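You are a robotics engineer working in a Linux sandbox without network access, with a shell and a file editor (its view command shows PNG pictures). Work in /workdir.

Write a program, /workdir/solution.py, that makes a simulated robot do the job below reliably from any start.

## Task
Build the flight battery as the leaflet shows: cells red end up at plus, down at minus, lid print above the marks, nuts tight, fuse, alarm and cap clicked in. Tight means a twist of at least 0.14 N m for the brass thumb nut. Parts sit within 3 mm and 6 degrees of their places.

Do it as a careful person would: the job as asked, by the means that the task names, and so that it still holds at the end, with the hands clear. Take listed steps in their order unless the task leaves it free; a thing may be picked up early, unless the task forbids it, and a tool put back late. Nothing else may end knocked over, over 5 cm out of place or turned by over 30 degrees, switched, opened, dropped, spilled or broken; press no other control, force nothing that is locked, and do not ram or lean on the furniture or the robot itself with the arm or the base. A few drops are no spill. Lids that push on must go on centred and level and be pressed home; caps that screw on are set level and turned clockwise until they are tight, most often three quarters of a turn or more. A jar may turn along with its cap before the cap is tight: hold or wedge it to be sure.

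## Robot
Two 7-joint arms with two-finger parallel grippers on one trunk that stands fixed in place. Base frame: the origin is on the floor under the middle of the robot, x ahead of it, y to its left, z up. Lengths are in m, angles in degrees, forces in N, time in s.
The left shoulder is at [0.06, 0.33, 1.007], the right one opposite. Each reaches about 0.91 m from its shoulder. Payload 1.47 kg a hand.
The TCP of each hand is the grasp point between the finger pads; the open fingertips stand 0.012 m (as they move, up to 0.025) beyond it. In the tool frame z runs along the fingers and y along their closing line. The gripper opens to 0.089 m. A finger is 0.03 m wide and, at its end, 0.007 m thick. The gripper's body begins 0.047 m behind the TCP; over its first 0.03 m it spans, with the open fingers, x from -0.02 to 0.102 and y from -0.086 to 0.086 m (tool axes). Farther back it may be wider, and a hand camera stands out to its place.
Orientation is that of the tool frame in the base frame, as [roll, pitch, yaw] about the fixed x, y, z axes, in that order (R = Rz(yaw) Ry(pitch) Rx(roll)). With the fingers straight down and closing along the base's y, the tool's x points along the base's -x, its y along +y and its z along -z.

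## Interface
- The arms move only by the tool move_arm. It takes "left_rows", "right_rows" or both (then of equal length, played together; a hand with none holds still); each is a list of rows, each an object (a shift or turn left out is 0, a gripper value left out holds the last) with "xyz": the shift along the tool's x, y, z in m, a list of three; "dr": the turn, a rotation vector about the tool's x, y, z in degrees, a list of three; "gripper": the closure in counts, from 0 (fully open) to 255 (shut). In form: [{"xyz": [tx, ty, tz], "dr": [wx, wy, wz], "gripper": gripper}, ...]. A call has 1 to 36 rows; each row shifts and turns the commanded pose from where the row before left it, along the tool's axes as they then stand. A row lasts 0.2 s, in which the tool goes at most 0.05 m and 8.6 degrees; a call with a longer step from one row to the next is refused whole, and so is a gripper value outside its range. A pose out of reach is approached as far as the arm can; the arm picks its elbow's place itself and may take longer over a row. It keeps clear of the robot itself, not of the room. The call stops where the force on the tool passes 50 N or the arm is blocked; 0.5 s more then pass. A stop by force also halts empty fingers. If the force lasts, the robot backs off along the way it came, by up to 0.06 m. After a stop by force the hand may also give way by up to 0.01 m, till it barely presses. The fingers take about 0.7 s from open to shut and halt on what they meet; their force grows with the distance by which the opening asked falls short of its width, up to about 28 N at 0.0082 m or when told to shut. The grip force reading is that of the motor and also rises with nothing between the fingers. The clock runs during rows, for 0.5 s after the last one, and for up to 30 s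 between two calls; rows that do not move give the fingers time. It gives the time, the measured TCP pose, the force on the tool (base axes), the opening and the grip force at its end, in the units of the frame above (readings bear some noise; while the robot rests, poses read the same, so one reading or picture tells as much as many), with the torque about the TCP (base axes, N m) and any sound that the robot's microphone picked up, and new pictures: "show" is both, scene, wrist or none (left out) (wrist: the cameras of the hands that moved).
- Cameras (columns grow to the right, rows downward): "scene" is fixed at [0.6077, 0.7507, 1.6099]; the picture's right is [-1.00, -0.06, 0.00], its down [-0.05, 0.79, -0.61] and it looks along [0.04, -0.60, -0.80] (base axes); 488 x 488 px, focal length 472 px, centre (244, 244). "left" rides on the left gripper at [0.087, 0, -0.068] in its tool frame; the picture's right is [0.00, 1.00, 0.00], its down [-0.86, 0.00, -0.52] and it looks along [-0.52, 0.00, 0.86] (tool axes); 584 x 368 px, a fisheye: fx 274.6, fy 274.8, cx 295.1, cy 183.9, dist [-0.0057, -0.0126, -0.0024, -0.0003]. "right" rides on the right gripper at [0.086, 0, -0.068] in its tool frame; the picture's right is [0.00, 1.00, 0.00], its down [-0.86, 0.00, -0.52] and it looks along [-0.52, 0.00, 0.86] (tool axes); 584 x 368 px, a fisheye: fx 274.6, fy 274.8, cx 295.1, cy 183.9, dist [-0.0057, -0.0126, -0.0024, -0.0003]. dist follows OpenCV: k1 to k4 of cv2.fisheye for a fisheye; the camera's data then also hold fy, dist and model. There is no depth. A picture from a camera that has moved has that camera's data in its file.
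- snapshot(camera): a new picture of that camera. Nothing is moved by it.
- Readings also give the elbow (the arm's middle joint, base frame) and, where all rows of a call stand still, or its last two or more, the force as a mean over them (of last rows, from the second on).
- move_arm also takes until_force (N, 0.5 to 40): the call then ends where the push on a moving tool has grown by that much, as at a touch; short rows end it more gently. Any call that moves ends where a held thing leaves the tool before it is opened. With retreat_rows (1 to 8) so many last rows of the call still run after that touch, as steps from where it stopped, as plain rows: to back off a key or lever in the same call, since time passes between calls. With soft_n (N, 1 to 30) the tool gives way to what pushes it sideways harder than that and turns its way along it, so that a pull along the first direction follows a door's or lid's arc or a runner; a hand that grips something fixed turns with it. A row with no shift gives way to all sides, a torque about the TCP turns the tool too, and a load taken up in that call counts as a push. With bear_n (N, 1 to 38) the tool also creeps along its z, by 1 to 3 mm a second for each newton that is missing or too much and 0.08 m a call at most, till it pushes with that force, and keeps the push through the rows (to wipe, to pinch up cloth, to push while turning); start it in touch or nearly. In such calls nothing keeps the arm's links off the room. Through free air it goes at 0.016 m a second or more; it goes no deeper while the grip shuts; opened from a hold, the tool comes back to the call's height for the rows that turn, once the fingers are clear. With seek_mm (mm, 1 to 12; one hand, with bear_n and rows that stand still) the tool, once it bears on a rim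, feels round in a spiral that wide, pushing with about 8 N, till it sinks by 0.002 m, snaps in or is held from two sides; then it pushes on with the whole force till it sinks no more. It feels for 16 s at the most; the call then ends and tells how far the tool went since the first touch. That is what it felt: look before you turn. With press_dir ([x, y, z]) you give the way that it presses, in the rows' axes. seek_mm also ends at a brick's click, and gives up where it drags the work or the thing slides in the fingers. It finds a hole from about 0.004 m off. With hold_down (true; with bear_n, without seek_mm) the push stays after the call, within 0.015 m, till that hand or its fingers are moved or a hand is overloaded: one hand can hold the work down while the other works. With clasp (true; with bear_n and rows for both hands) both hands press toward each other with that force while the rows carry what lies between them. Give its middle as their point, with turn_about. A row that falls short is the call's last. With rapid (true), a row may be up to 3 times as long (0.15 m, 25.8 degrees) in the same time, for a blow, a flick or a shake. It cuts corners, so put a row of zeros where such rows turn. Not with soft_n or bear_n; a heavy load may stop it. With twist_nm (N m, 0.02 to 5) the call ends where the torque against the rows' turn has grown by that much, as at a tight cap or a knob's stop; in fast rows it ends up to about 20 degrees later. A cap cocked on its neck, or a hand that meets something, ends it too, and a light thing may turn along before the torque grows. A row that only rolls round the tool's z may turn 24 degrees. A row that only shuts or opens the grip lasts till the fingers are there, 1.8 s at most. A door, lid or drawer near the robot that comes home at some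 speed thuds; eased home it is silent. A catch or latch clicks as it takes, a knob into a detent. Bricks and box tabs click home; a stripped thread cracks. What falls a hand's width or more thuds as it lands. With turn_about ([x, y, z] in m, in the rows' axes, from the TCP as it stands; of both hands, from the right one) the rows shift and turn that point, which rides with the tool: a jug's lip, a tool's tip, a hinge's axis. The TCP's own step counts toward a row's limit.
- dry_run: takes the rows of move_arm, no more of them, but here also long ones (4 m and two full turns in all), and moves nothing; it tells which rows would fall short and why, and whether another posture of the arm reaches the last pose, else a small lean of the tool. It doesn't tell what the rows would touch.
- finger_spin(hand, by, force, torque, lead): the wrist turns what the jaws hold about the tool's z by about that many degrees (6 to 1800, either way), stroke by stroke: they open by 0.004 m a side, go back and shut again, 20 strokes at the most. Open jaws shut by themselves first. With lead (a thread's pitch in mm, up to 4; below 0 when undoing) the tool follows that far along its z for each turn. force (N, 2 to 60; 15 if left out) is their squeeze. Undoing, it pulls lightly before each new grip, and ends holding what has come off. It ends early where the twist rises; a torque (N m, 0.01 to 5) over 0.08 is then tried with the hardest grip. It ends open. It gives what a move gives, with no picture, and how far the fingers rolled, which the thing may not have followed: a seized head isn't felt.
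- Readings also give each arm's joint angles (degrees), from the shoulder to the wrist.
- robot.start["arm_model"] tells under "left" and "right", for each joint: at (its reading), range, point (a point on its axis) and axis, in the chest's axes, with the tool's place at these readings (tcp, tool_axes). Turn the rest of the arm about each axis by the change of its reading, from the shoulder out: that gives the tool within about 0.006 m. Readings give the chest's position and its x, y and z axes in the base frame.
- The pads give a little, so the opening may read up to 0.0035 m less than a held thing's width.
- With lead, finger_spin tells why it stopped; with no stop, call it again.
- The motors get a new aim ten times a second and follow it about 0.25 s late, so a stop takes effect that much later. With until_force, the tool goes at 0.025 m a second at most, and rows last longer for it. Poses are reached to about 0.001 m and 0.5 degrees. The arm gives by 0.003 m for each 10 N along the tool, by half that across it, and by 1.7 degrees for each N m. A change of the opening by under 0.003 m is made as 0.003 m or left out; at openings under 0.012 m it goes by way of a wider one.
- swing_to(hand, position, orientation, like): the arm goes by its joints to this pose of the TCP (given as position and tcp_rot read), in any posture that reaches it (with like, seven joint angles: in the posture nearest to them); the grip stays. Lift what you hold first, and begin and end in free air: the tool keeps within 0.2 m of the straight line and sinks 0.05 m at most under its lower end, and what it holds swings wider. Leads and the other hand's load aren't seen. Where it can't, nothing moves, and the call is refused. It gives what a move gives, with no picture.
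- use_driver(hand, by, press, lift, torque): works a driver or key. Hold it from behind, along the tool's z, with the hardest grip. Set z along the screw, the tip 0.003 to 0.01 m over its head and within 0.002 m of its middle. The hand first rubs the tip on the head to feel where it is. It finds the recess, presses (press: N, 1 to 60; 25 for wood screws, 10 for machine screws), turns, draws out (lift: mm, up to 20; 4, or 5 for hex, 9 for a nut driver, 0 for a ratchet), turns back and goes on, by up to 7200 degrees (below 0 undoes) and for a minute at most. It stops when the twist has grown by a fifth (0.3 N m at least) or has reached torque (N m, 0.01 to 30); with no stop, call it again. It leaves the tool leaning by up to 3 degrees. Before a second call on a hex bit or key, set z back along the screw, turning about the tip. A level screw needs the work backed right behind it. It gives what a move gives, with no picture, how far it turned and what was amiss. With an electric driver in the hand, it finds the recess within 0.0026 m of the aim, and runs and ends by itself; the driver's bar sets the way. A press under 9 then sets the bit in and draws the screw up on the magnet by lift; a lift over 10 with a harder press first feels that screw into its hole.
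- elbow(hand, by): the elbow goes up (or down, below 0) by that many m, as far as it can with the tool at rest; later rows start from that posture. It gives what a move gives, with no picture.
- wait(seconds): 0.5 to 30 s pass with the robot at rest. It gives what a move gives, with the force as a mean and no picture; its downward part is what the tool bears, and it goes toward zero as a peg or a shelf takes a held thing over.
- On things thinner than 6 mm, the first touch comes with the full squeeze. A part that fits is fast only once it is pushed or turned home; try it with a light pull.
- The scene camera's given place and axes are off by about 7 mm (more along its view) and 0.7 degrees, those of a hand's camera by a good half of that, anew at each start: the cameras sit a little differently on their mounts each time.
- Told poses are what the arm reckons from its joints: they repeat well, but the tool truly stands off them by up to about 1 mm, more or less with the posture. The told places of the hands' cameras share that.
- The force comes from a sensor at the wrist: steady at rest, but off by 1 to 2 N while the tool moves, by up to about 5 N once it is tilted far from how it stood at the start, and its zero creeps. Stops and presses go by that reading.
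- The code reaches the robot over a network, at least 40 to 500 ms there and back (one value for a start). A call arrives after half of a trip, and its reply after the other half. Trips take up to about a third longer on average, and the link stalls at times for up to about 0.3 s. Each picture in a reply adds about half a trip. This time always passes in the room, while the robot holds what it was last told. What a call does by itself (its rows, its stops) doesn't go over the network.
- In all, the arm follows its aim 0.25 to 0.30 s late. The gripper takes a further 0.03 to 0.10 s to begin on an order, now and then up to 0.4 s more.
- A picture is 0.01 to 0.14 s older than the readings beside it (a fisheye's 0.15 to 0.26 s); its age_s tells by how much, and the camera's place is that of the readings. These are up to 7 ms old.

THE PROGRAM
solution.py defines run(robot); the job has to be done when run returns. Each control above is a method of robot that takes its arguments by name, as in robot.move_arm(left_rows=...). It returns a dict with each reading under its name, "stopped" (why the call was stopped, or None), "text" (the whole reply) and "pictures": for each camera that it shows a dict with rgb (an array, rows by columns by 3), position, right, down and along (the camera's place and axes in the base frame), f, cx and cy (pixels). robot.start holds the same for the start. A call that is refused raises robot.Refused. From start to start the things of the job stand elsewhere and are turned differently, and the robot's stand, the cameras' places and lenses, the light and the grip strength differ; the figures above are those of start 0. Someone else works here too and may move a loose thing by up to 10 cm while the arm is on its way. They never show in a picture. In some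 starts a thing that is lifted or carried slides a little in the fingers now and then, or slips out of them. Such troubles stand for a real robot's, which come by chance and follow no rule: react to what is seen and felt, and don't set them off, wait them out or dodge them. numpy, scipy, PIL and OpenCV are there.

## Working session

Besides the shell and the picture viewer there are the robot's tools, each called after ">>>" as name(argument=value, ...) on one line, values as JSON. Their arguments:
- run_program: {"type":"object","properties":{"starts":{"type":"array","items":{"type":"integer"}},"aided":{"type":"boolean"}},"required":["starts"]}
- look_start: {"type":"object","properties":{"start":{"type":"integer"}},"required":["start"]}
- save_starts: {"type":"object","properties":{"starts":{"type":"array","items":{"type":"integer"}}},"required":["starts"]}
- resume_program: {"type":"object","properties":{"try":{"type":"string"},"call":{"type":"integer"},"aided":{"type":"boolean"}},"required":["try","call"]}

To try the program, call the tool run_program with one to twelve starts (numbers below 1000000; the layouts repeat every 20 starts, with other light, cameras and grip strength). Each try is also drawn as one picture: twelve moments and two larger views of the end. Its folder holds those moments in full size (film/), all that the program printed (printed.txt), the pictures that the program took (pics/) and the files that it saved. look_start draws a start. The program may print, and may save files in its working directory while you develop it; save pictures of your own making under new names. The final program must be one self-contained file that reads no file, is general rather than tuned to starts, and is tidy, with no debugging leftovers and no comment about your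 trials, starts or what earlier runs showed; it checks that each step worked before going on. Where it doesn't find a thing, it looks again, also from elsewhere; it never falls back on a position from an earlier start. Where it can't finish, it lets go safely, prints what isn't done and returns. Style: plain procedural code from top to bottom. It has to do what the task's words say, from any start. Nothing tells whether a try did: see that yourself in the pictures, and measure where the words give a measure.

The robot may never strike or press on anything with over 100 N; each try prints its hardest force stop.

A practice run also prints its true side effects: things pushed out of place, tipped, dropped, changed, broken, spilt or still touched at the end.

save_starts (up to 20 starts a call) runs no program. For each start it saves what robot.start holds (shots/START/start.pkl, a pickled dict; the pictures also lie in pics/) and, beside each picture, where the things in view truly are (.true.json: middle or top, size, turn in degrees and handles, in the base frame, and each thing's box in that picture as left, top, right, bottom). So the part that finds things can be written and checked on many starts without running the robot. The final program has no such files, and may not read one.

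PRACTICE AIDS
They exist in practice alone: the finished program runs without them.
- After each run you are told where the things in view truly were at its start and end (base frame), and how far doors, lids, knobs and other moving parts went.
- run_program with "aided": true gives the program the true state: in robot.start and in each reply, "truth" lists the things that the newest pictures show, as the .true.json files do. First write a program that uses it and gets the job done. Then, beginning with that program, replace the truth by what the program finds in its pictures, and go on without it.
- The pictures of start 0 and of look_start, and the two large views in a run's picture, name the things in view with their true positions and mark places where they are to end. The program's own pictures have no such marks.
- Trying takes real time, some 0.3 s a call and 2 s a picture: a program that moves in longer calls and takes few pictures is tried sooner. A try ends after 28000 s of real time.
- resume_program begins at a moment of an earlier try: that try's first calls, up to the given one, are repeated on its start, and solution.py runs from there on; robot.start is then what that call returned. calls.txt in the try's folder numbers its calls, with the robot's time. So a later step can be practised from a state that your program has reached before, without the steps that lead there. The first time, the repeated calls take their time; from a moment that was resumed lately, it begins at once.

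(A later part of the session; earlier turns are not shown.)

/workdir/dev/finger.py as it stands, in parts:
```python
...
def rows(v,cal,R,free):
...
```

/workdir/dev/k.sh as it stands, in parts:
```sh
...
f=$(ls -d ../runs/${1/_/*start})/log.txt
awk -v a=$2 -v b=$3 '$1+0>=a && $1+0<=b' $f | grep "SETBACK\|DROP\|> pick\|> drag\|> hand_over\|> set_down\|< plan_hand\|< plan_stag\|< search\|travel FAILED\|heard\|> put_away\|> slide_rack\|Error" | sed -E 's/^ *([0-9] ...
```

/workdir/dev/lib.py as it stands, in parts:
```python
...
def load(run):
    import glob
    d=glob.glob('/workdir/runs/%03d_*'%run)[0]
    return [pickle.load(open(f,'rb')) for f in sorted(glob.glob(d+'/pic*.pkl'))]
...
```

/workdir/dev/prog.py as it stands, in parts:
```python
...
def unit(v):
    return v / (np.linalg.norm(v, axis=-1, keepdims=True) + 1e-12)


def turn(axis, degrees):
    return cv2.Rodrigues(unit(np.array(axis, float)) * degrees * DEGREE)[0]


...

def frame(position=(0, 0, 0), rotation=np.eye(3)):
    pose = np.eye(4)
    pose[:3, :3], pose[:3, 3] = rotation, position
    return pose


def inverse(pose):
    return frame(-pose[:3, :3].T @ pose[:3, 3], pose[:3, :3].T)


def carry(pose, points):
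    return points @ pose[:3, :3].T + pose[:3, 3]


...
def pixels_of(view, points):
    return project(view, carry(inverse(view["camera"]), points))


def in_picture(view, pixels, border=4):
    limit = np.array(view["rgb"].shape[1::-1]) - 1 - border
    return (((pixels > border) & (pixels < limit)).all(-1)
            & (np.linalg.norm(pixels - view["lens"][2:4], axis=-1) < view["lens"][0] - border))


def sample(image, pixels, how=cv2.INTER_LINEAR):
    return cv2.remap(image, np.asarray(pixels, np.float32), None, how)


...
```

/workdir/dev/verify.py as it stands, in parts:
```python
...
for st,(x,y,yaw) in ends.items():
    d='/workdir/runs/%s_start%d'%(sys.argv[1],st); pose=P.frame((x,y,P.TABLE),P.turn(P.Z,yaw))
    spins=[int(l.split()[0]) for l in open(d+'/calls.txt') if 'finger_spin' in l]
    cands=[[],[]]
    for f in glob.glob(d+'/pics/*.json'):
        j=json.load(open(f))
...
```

View /workdir/dev/a.png

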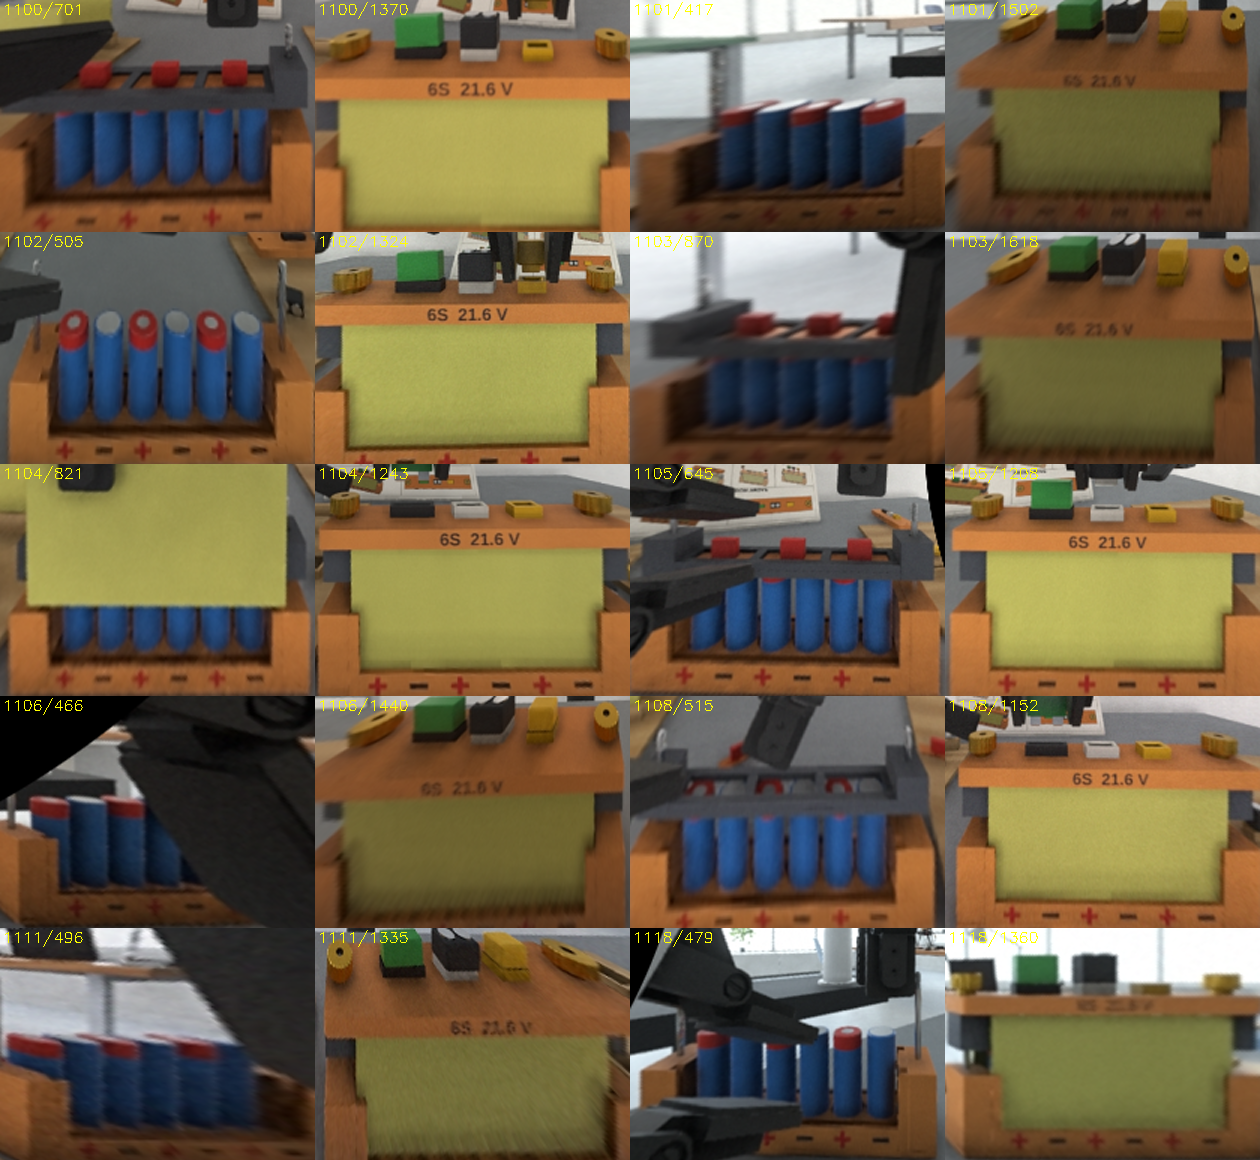

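```bash
cd /workdir/dev; cat > verify2.py <<'EOF'
import sys,glob,json,numpy as np,cv2,prog as P
ends=eval(sys.argv[2]); rows=[]
for st,(x,y,yaw) in ends.items():
    d='/workdir/runs/%s_start%d'%(sys.argv[1],st); pose=P.frame((x,y,P.TABLE),P.turn(P.Z,yaw)); best=[(-9,0,None),(-9,0,None)]
    for f in glob.glob(d+'/pics/*.json'):
        j=json.load(open(f))
        if 'dist' not in j: continue
        n=int(f.split('/')[-1].split('_')[0])
        v={'lens':(j['f'],j['fy'],j['cx'],j['cy'],*j['dist']),'camera':P.frame(j['position'],np.transpose([j['right'],j['down'],j['along']])),'rgb':np.zeros((368,584,3))}
        eye=P.carry(P.inverse(pose),v['camera'][:3,3])
        if eye[2]<0.13 or np.linalg.norm(eye)>0.5 or n<250: continue
        g=np.moveaxis(np.mgrid[35:-35:-1,-105:105:1],0,-1); im=None
        for k,z in enumerate((75,86)):
            px=P.pixels_of(v,P.carry(pose,np.dstack([g[...,1],g[...,0],np.full(g.shape[:2],z)])*1e-3))
            if P.in_picture(v,px,0).mean()<0.85: continue
            im=cv2.imread(f[:-4]+'png') if im is None else im
            c=P.sample(im,px); b,gr,r=np.moveaxis(c.astype(float),2,0); red=(r>2*gr)&(gr<1.35*b+8); blue=b>1.3*r+10; bright=(c.min(2)>110)&(np.ptp(c,axis=2)<40)
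            if k==0: s=sum(min((red|bright|blue)[27:43,int(105+w)-8:int(105+w)+8].mean(),0.9) for w in P.WELLS)+0.3*P.unit(eye)[2]+min(blue.mean(),0.05)*20
            else: s=sum(min(red[28:42,105+w-9:105+w+9].mean(),0.4) for w in P.WINDOWS)*3+0.3*P.unit(eye)[2]-2*red[28:42,[40,41,42,43,167,168,169]].mean()
            if s>best[k][0]: best[k]=(s,n,c)
    ims=[cv2.resize(c[2],None,fx=1.5,fy=1.5,interpolation=cv2.INTER_CUBIC) for c in best]
    for im,c in zip(ims,best): cv2.putText(im,'%d/%d'%(st,c[1]),(2,14),0,0.5,(0,255,255),1)
    rows.append(np.hstack(ims))
if len(rows)%2: rows.append(rows[0]*0)
cv2.imwrite('a.png',np.vstack([np.hstack(rows[i:i+2]) for i in range(0,len(rows),2)]))
EOF
python3 verify2.py 045 "{1100:(.609,.001,-91),1101:(.609,.016,88),1102:(.611,-.002,-91),1103:(.626,.014,90),1104:(.549,.058,-91),1105:(.61,.001,-109),1106:(.623,.016,89),1108:(.611,.091,-91),1111:(.625,-.044,91),1118:(.594,.015,51)}"; ls ../runs/045_start1100; sed -n '200,206p' ../runs/045_start1100/calls.txt | cut -c1-250; grep finger_spin ../runs/045_start1100/calls.txt | cut -c1-250 | tail -3; cat ../runs/045_start*/calls.txt | sed -E 's/[-0-9.]+//g' | cut -c1-140 | sort | uniq -c | sort -rn | head -20
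```

```text
calls.txt
film
film.png
pics
printed.txt
solution.py
200 344.0 s snapshot
201 347.1 s move_arm
202 350.2 s swing_to
203 351.8 s move_arm
204 354.2 s swing_to
205 355.3 s move_arm
206 356.6 s wait
1065 2088.9 s finger_spin
1066 2102.0 s finger_spin
1079 2134.5 s finger_spin
   6142   s move_arm
   2747   s snapshot
   2404   s swing_to
   2197   s wait
     77   s finger_spin
```

View /workdir/dev/a.png

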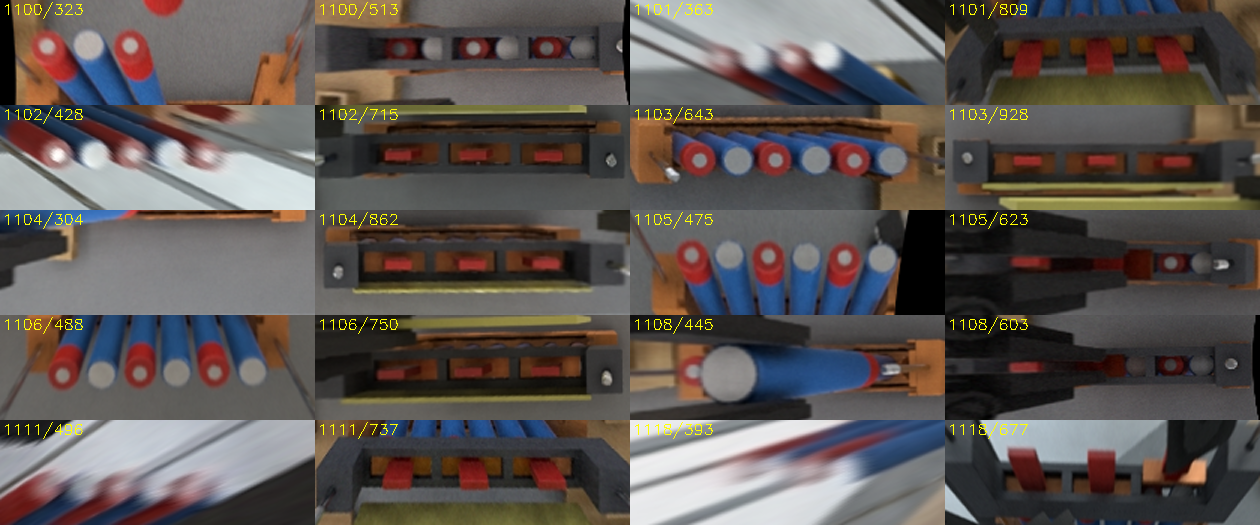

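View /workdir/runs/045_start1104/film.png

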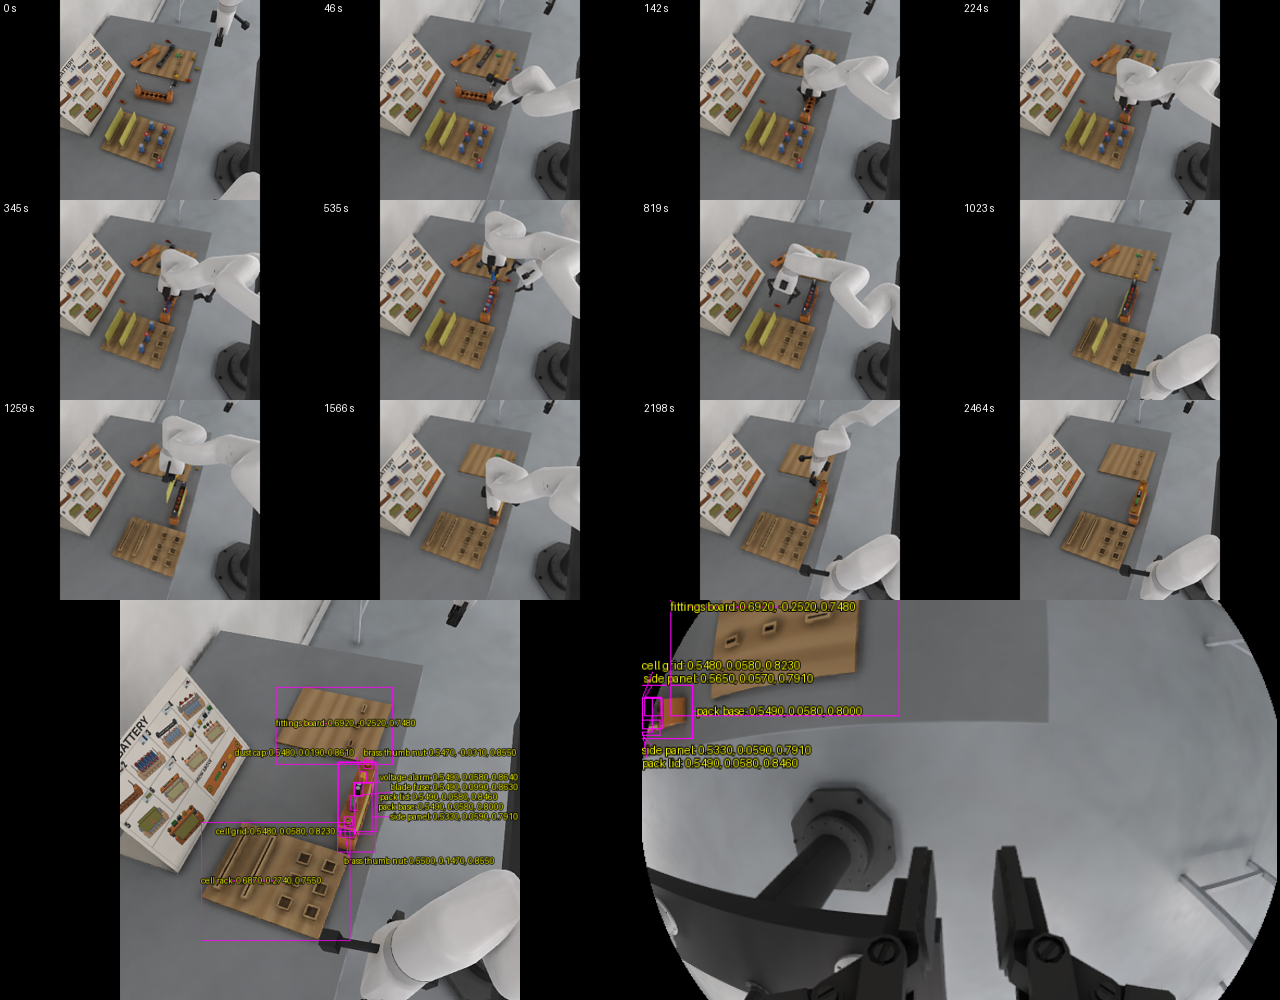

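```bash
cd /workdir/dev; cat > t70.py <<'EOF'
import glob,json,numpy as np,sys
for d in sorted(glob.glob('/workdir/runs/%s_start*'%sys.argv[1])):
    hits=[]
    for f in sorted(glob.glob(d+'/pics/*.json'),key=lambda f:int(f.split('/')[-1].split('_')[0])):
        j=json.load(open(f))
        if 'dist' not in j: continue
        p=np.array(j['position'])
        if j['along'][2]<-0.998 and min(abs(p[2]-1.03),abs(p[2]-1.08))<0.012 and min(np.hypot(p[0]-0.6+a,p[1]-0.42-a) for a in(0,.035,-.035))<0.015: hits.append(int(f.split('/')[-1].split('_')[0]))
    print(d[-4:],hits)
EOF
python3 t70.py 045; ls ../runs/045_start1104/pics | sed -n '1,8p'
```

```text
1100 [35, 485, 552, 669]
1101 [36, 500, 959]
1102 [33]
1103 [36, 139, 412, 620, 1038]
1104 [36, 683, 933]
1105 [36]
1106 [35, 959]
1108 [33, 68]
1111 [36]
1118 [37]
000_left.json
000_left.png
000_right.json
000_right.png
000_scene.json
000_scene.png
011_left.json
011_left.png
```

```bash
cd /workdir/dev; cat > t71.py <<'EOF'
import glob,json,numpy as np,cv2,sys
R=eval(sys.argv[2]); rows=[]
for st,ns in R.items():
    d='/workdir/runs/%s_start%d'%(sys.argv[1],st)
    fs=sorted((int(f.split('/')[-1].split('_')[0]),f) for f in glob.glob(d+'/pics/*.png') if 'scene' not in f)
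    for n in ns:
        prev=[x for x in fs if x[0]<n][-4:]; ims=[]
        for k,f in prev:
            im=cv2.resize(cv2.imread(f)[:,40:544],None,fx=0.62,fy=0.62,interpolation=cv2.INTER_AREA); cv2.putText(im,'%d %s >%d'%(st,f.split('/')[-1][:-4],n),(2,14),0,0.5,(0,255,255),1); ims.append(im)
        rows.append(np.hstack(ims))
cv2.imwrite(sys.argv[3],np.vstack(rows))
EOF
python3 t71.py 045 "{1100:[485,552,669],1101:[500,959],1104:[683,933]}" a.png; python3 t71.py 045 "{1103:[139,412,620,1038],1106:[959],1108:[68]}" b.png
```

```text
(no output)
```

View /workdir/dev/a.png

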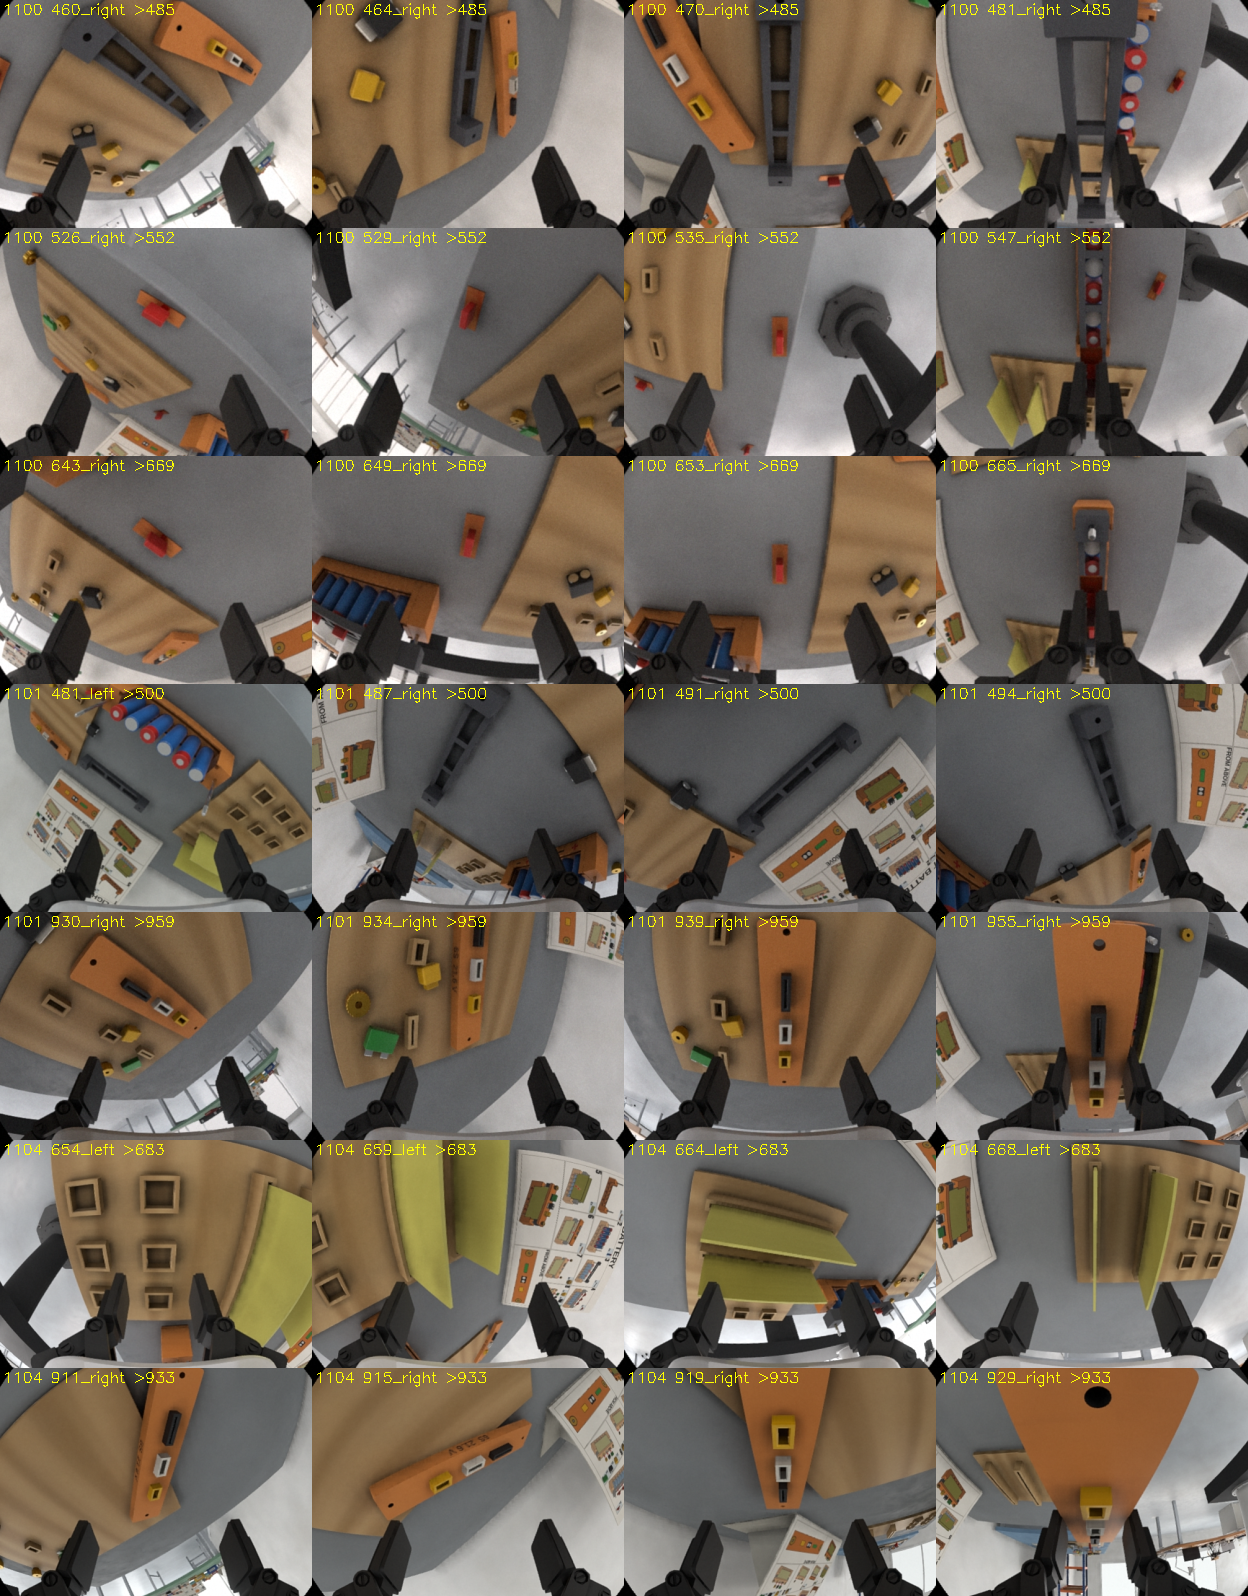

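View /workdir/dev/b.png

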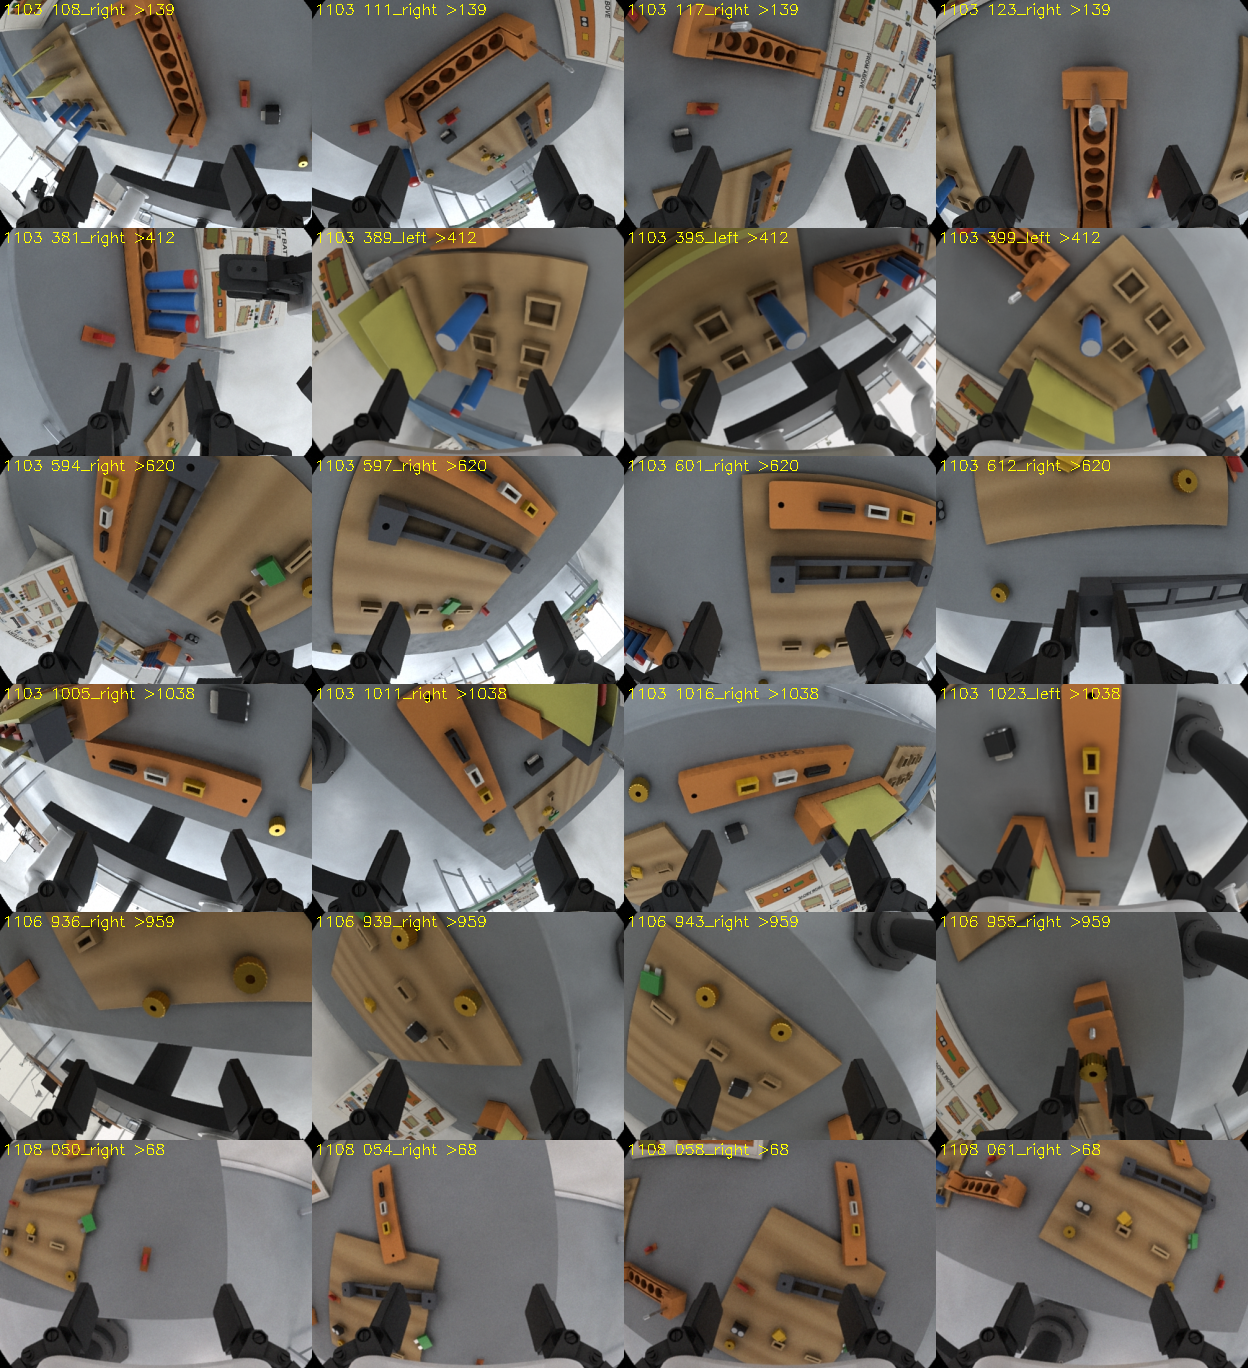

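```bash
cd /workdir/dev; sed -e 's/prev=\[x for x in fs if x\[0\]<n\]\[-4:\]/prev=[x for x in fs if x[0]>=n]; prev=[prev[i] for i in (2,3,7,8)]/' t71.py > t72.py; python3 t72.py 045 "{1101:[500],1104:[683,933],1103:[139,412,620,1038]}" a.png; python3 verify2.py 045 "{1104:(.61,.0,-91)}" 2>/dev/null; cp a.png b.png; python3 t72.py 045 "{1101:[500],1104:[683,933],1103:[139,412,620,1038]}" a.png
```

```text
(no output)
```

View /workdir/dev/a.png

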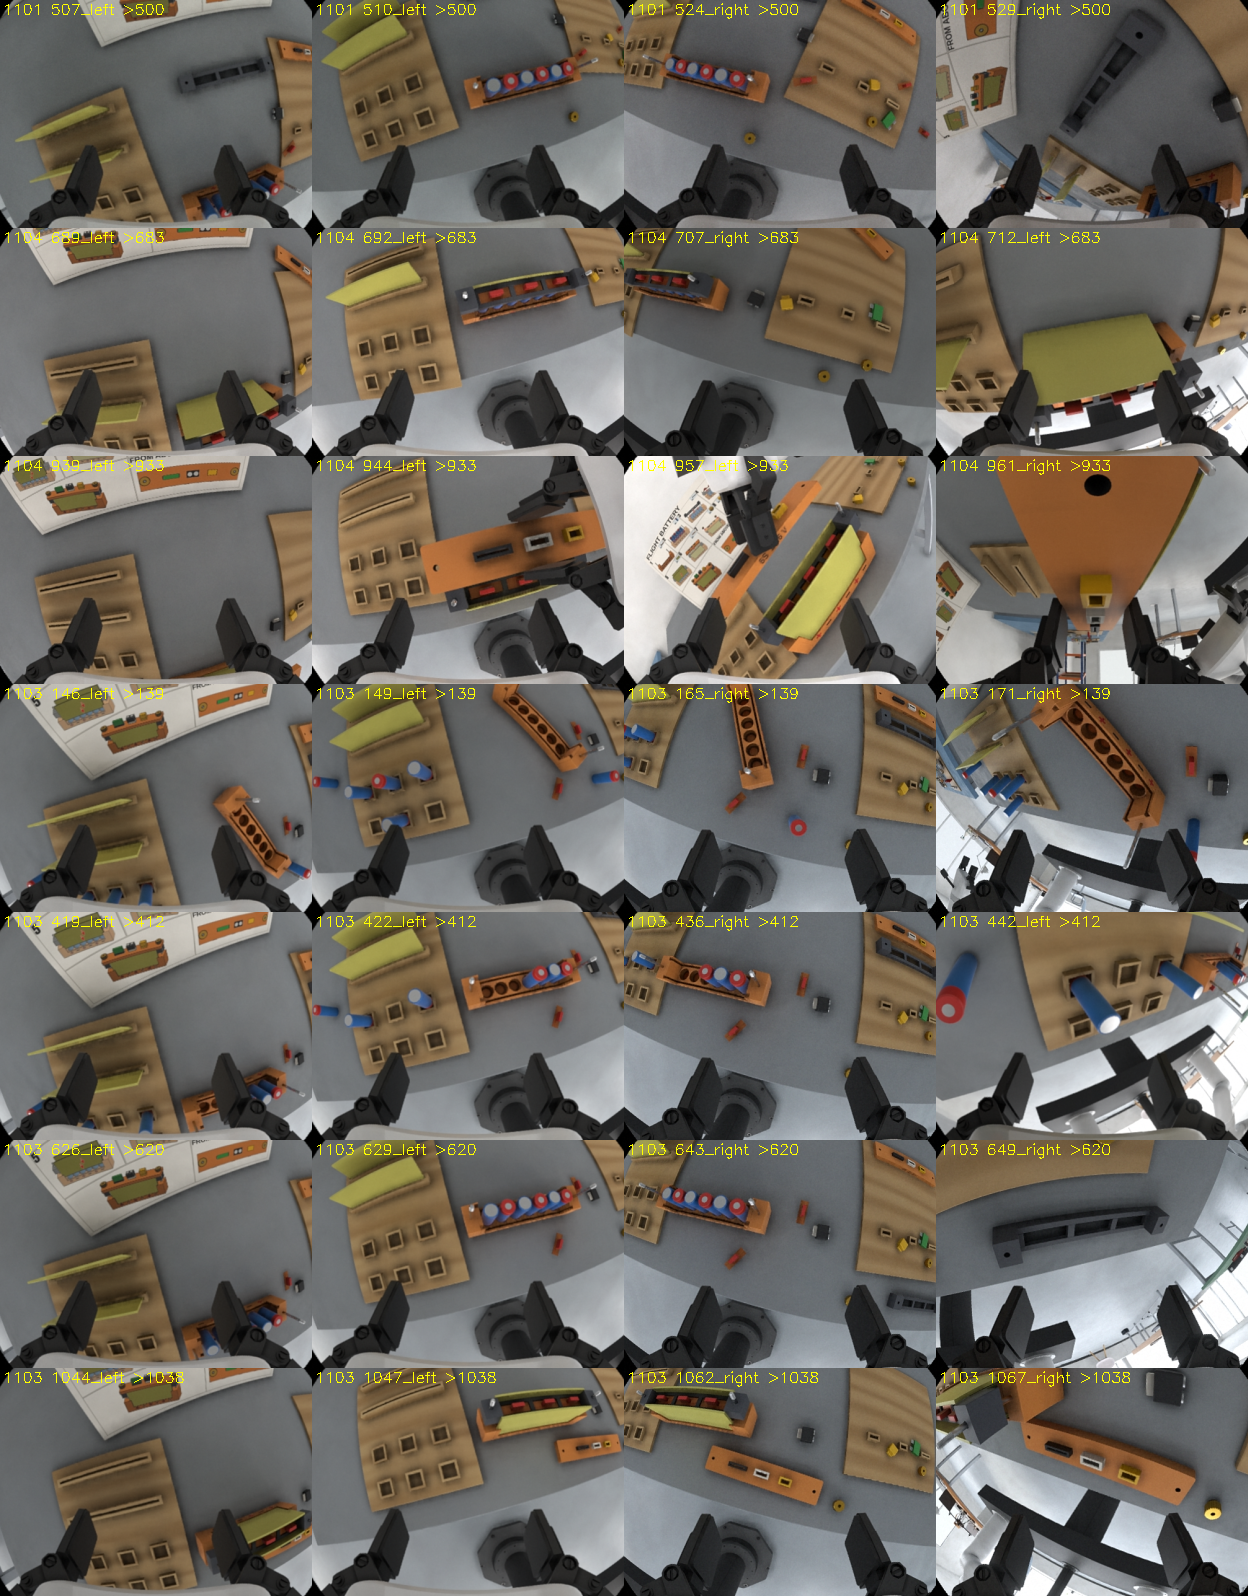

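View /workdir/dev/b.png

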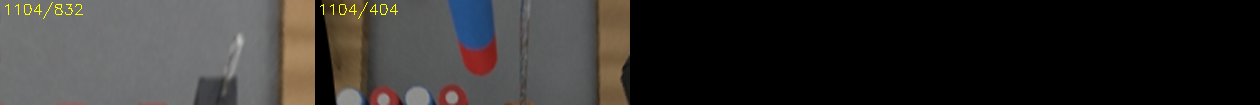

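```bash
cd /workdir/dev; python3 verify2.py 045 "{1104:(.578,.045,-91)}"; cp a.png b.png; python3 verify.py 045 "{1104:(.578,.045,-91)}"; python3 -c "
import cv2,numpy as np
cv2.imwrite('a.png',np.vstack([cv2.imread('b.png')[:,:630],cv2.imread('a.png')[:,:630]]))"; cmp ../solution.py ../runs/045_start1104/solution.py && echo "solution.py is the one that ran"; grep -n "#" ../solution.py | grep -iv "^[0-9]*:# ----" | grep -iE "start |trial|run [0-9]|earlier|debug|todo"
```

```text
solution.py is the one that ran
```

View /workdir/dev/a.png

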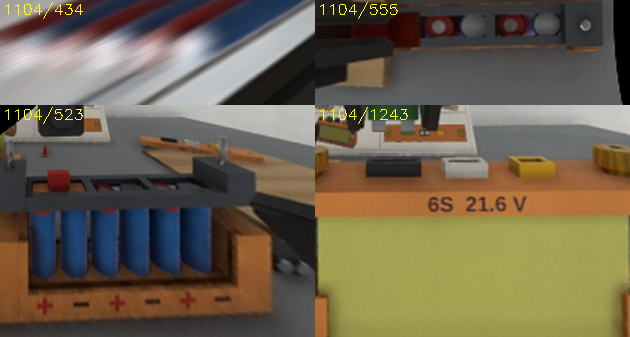

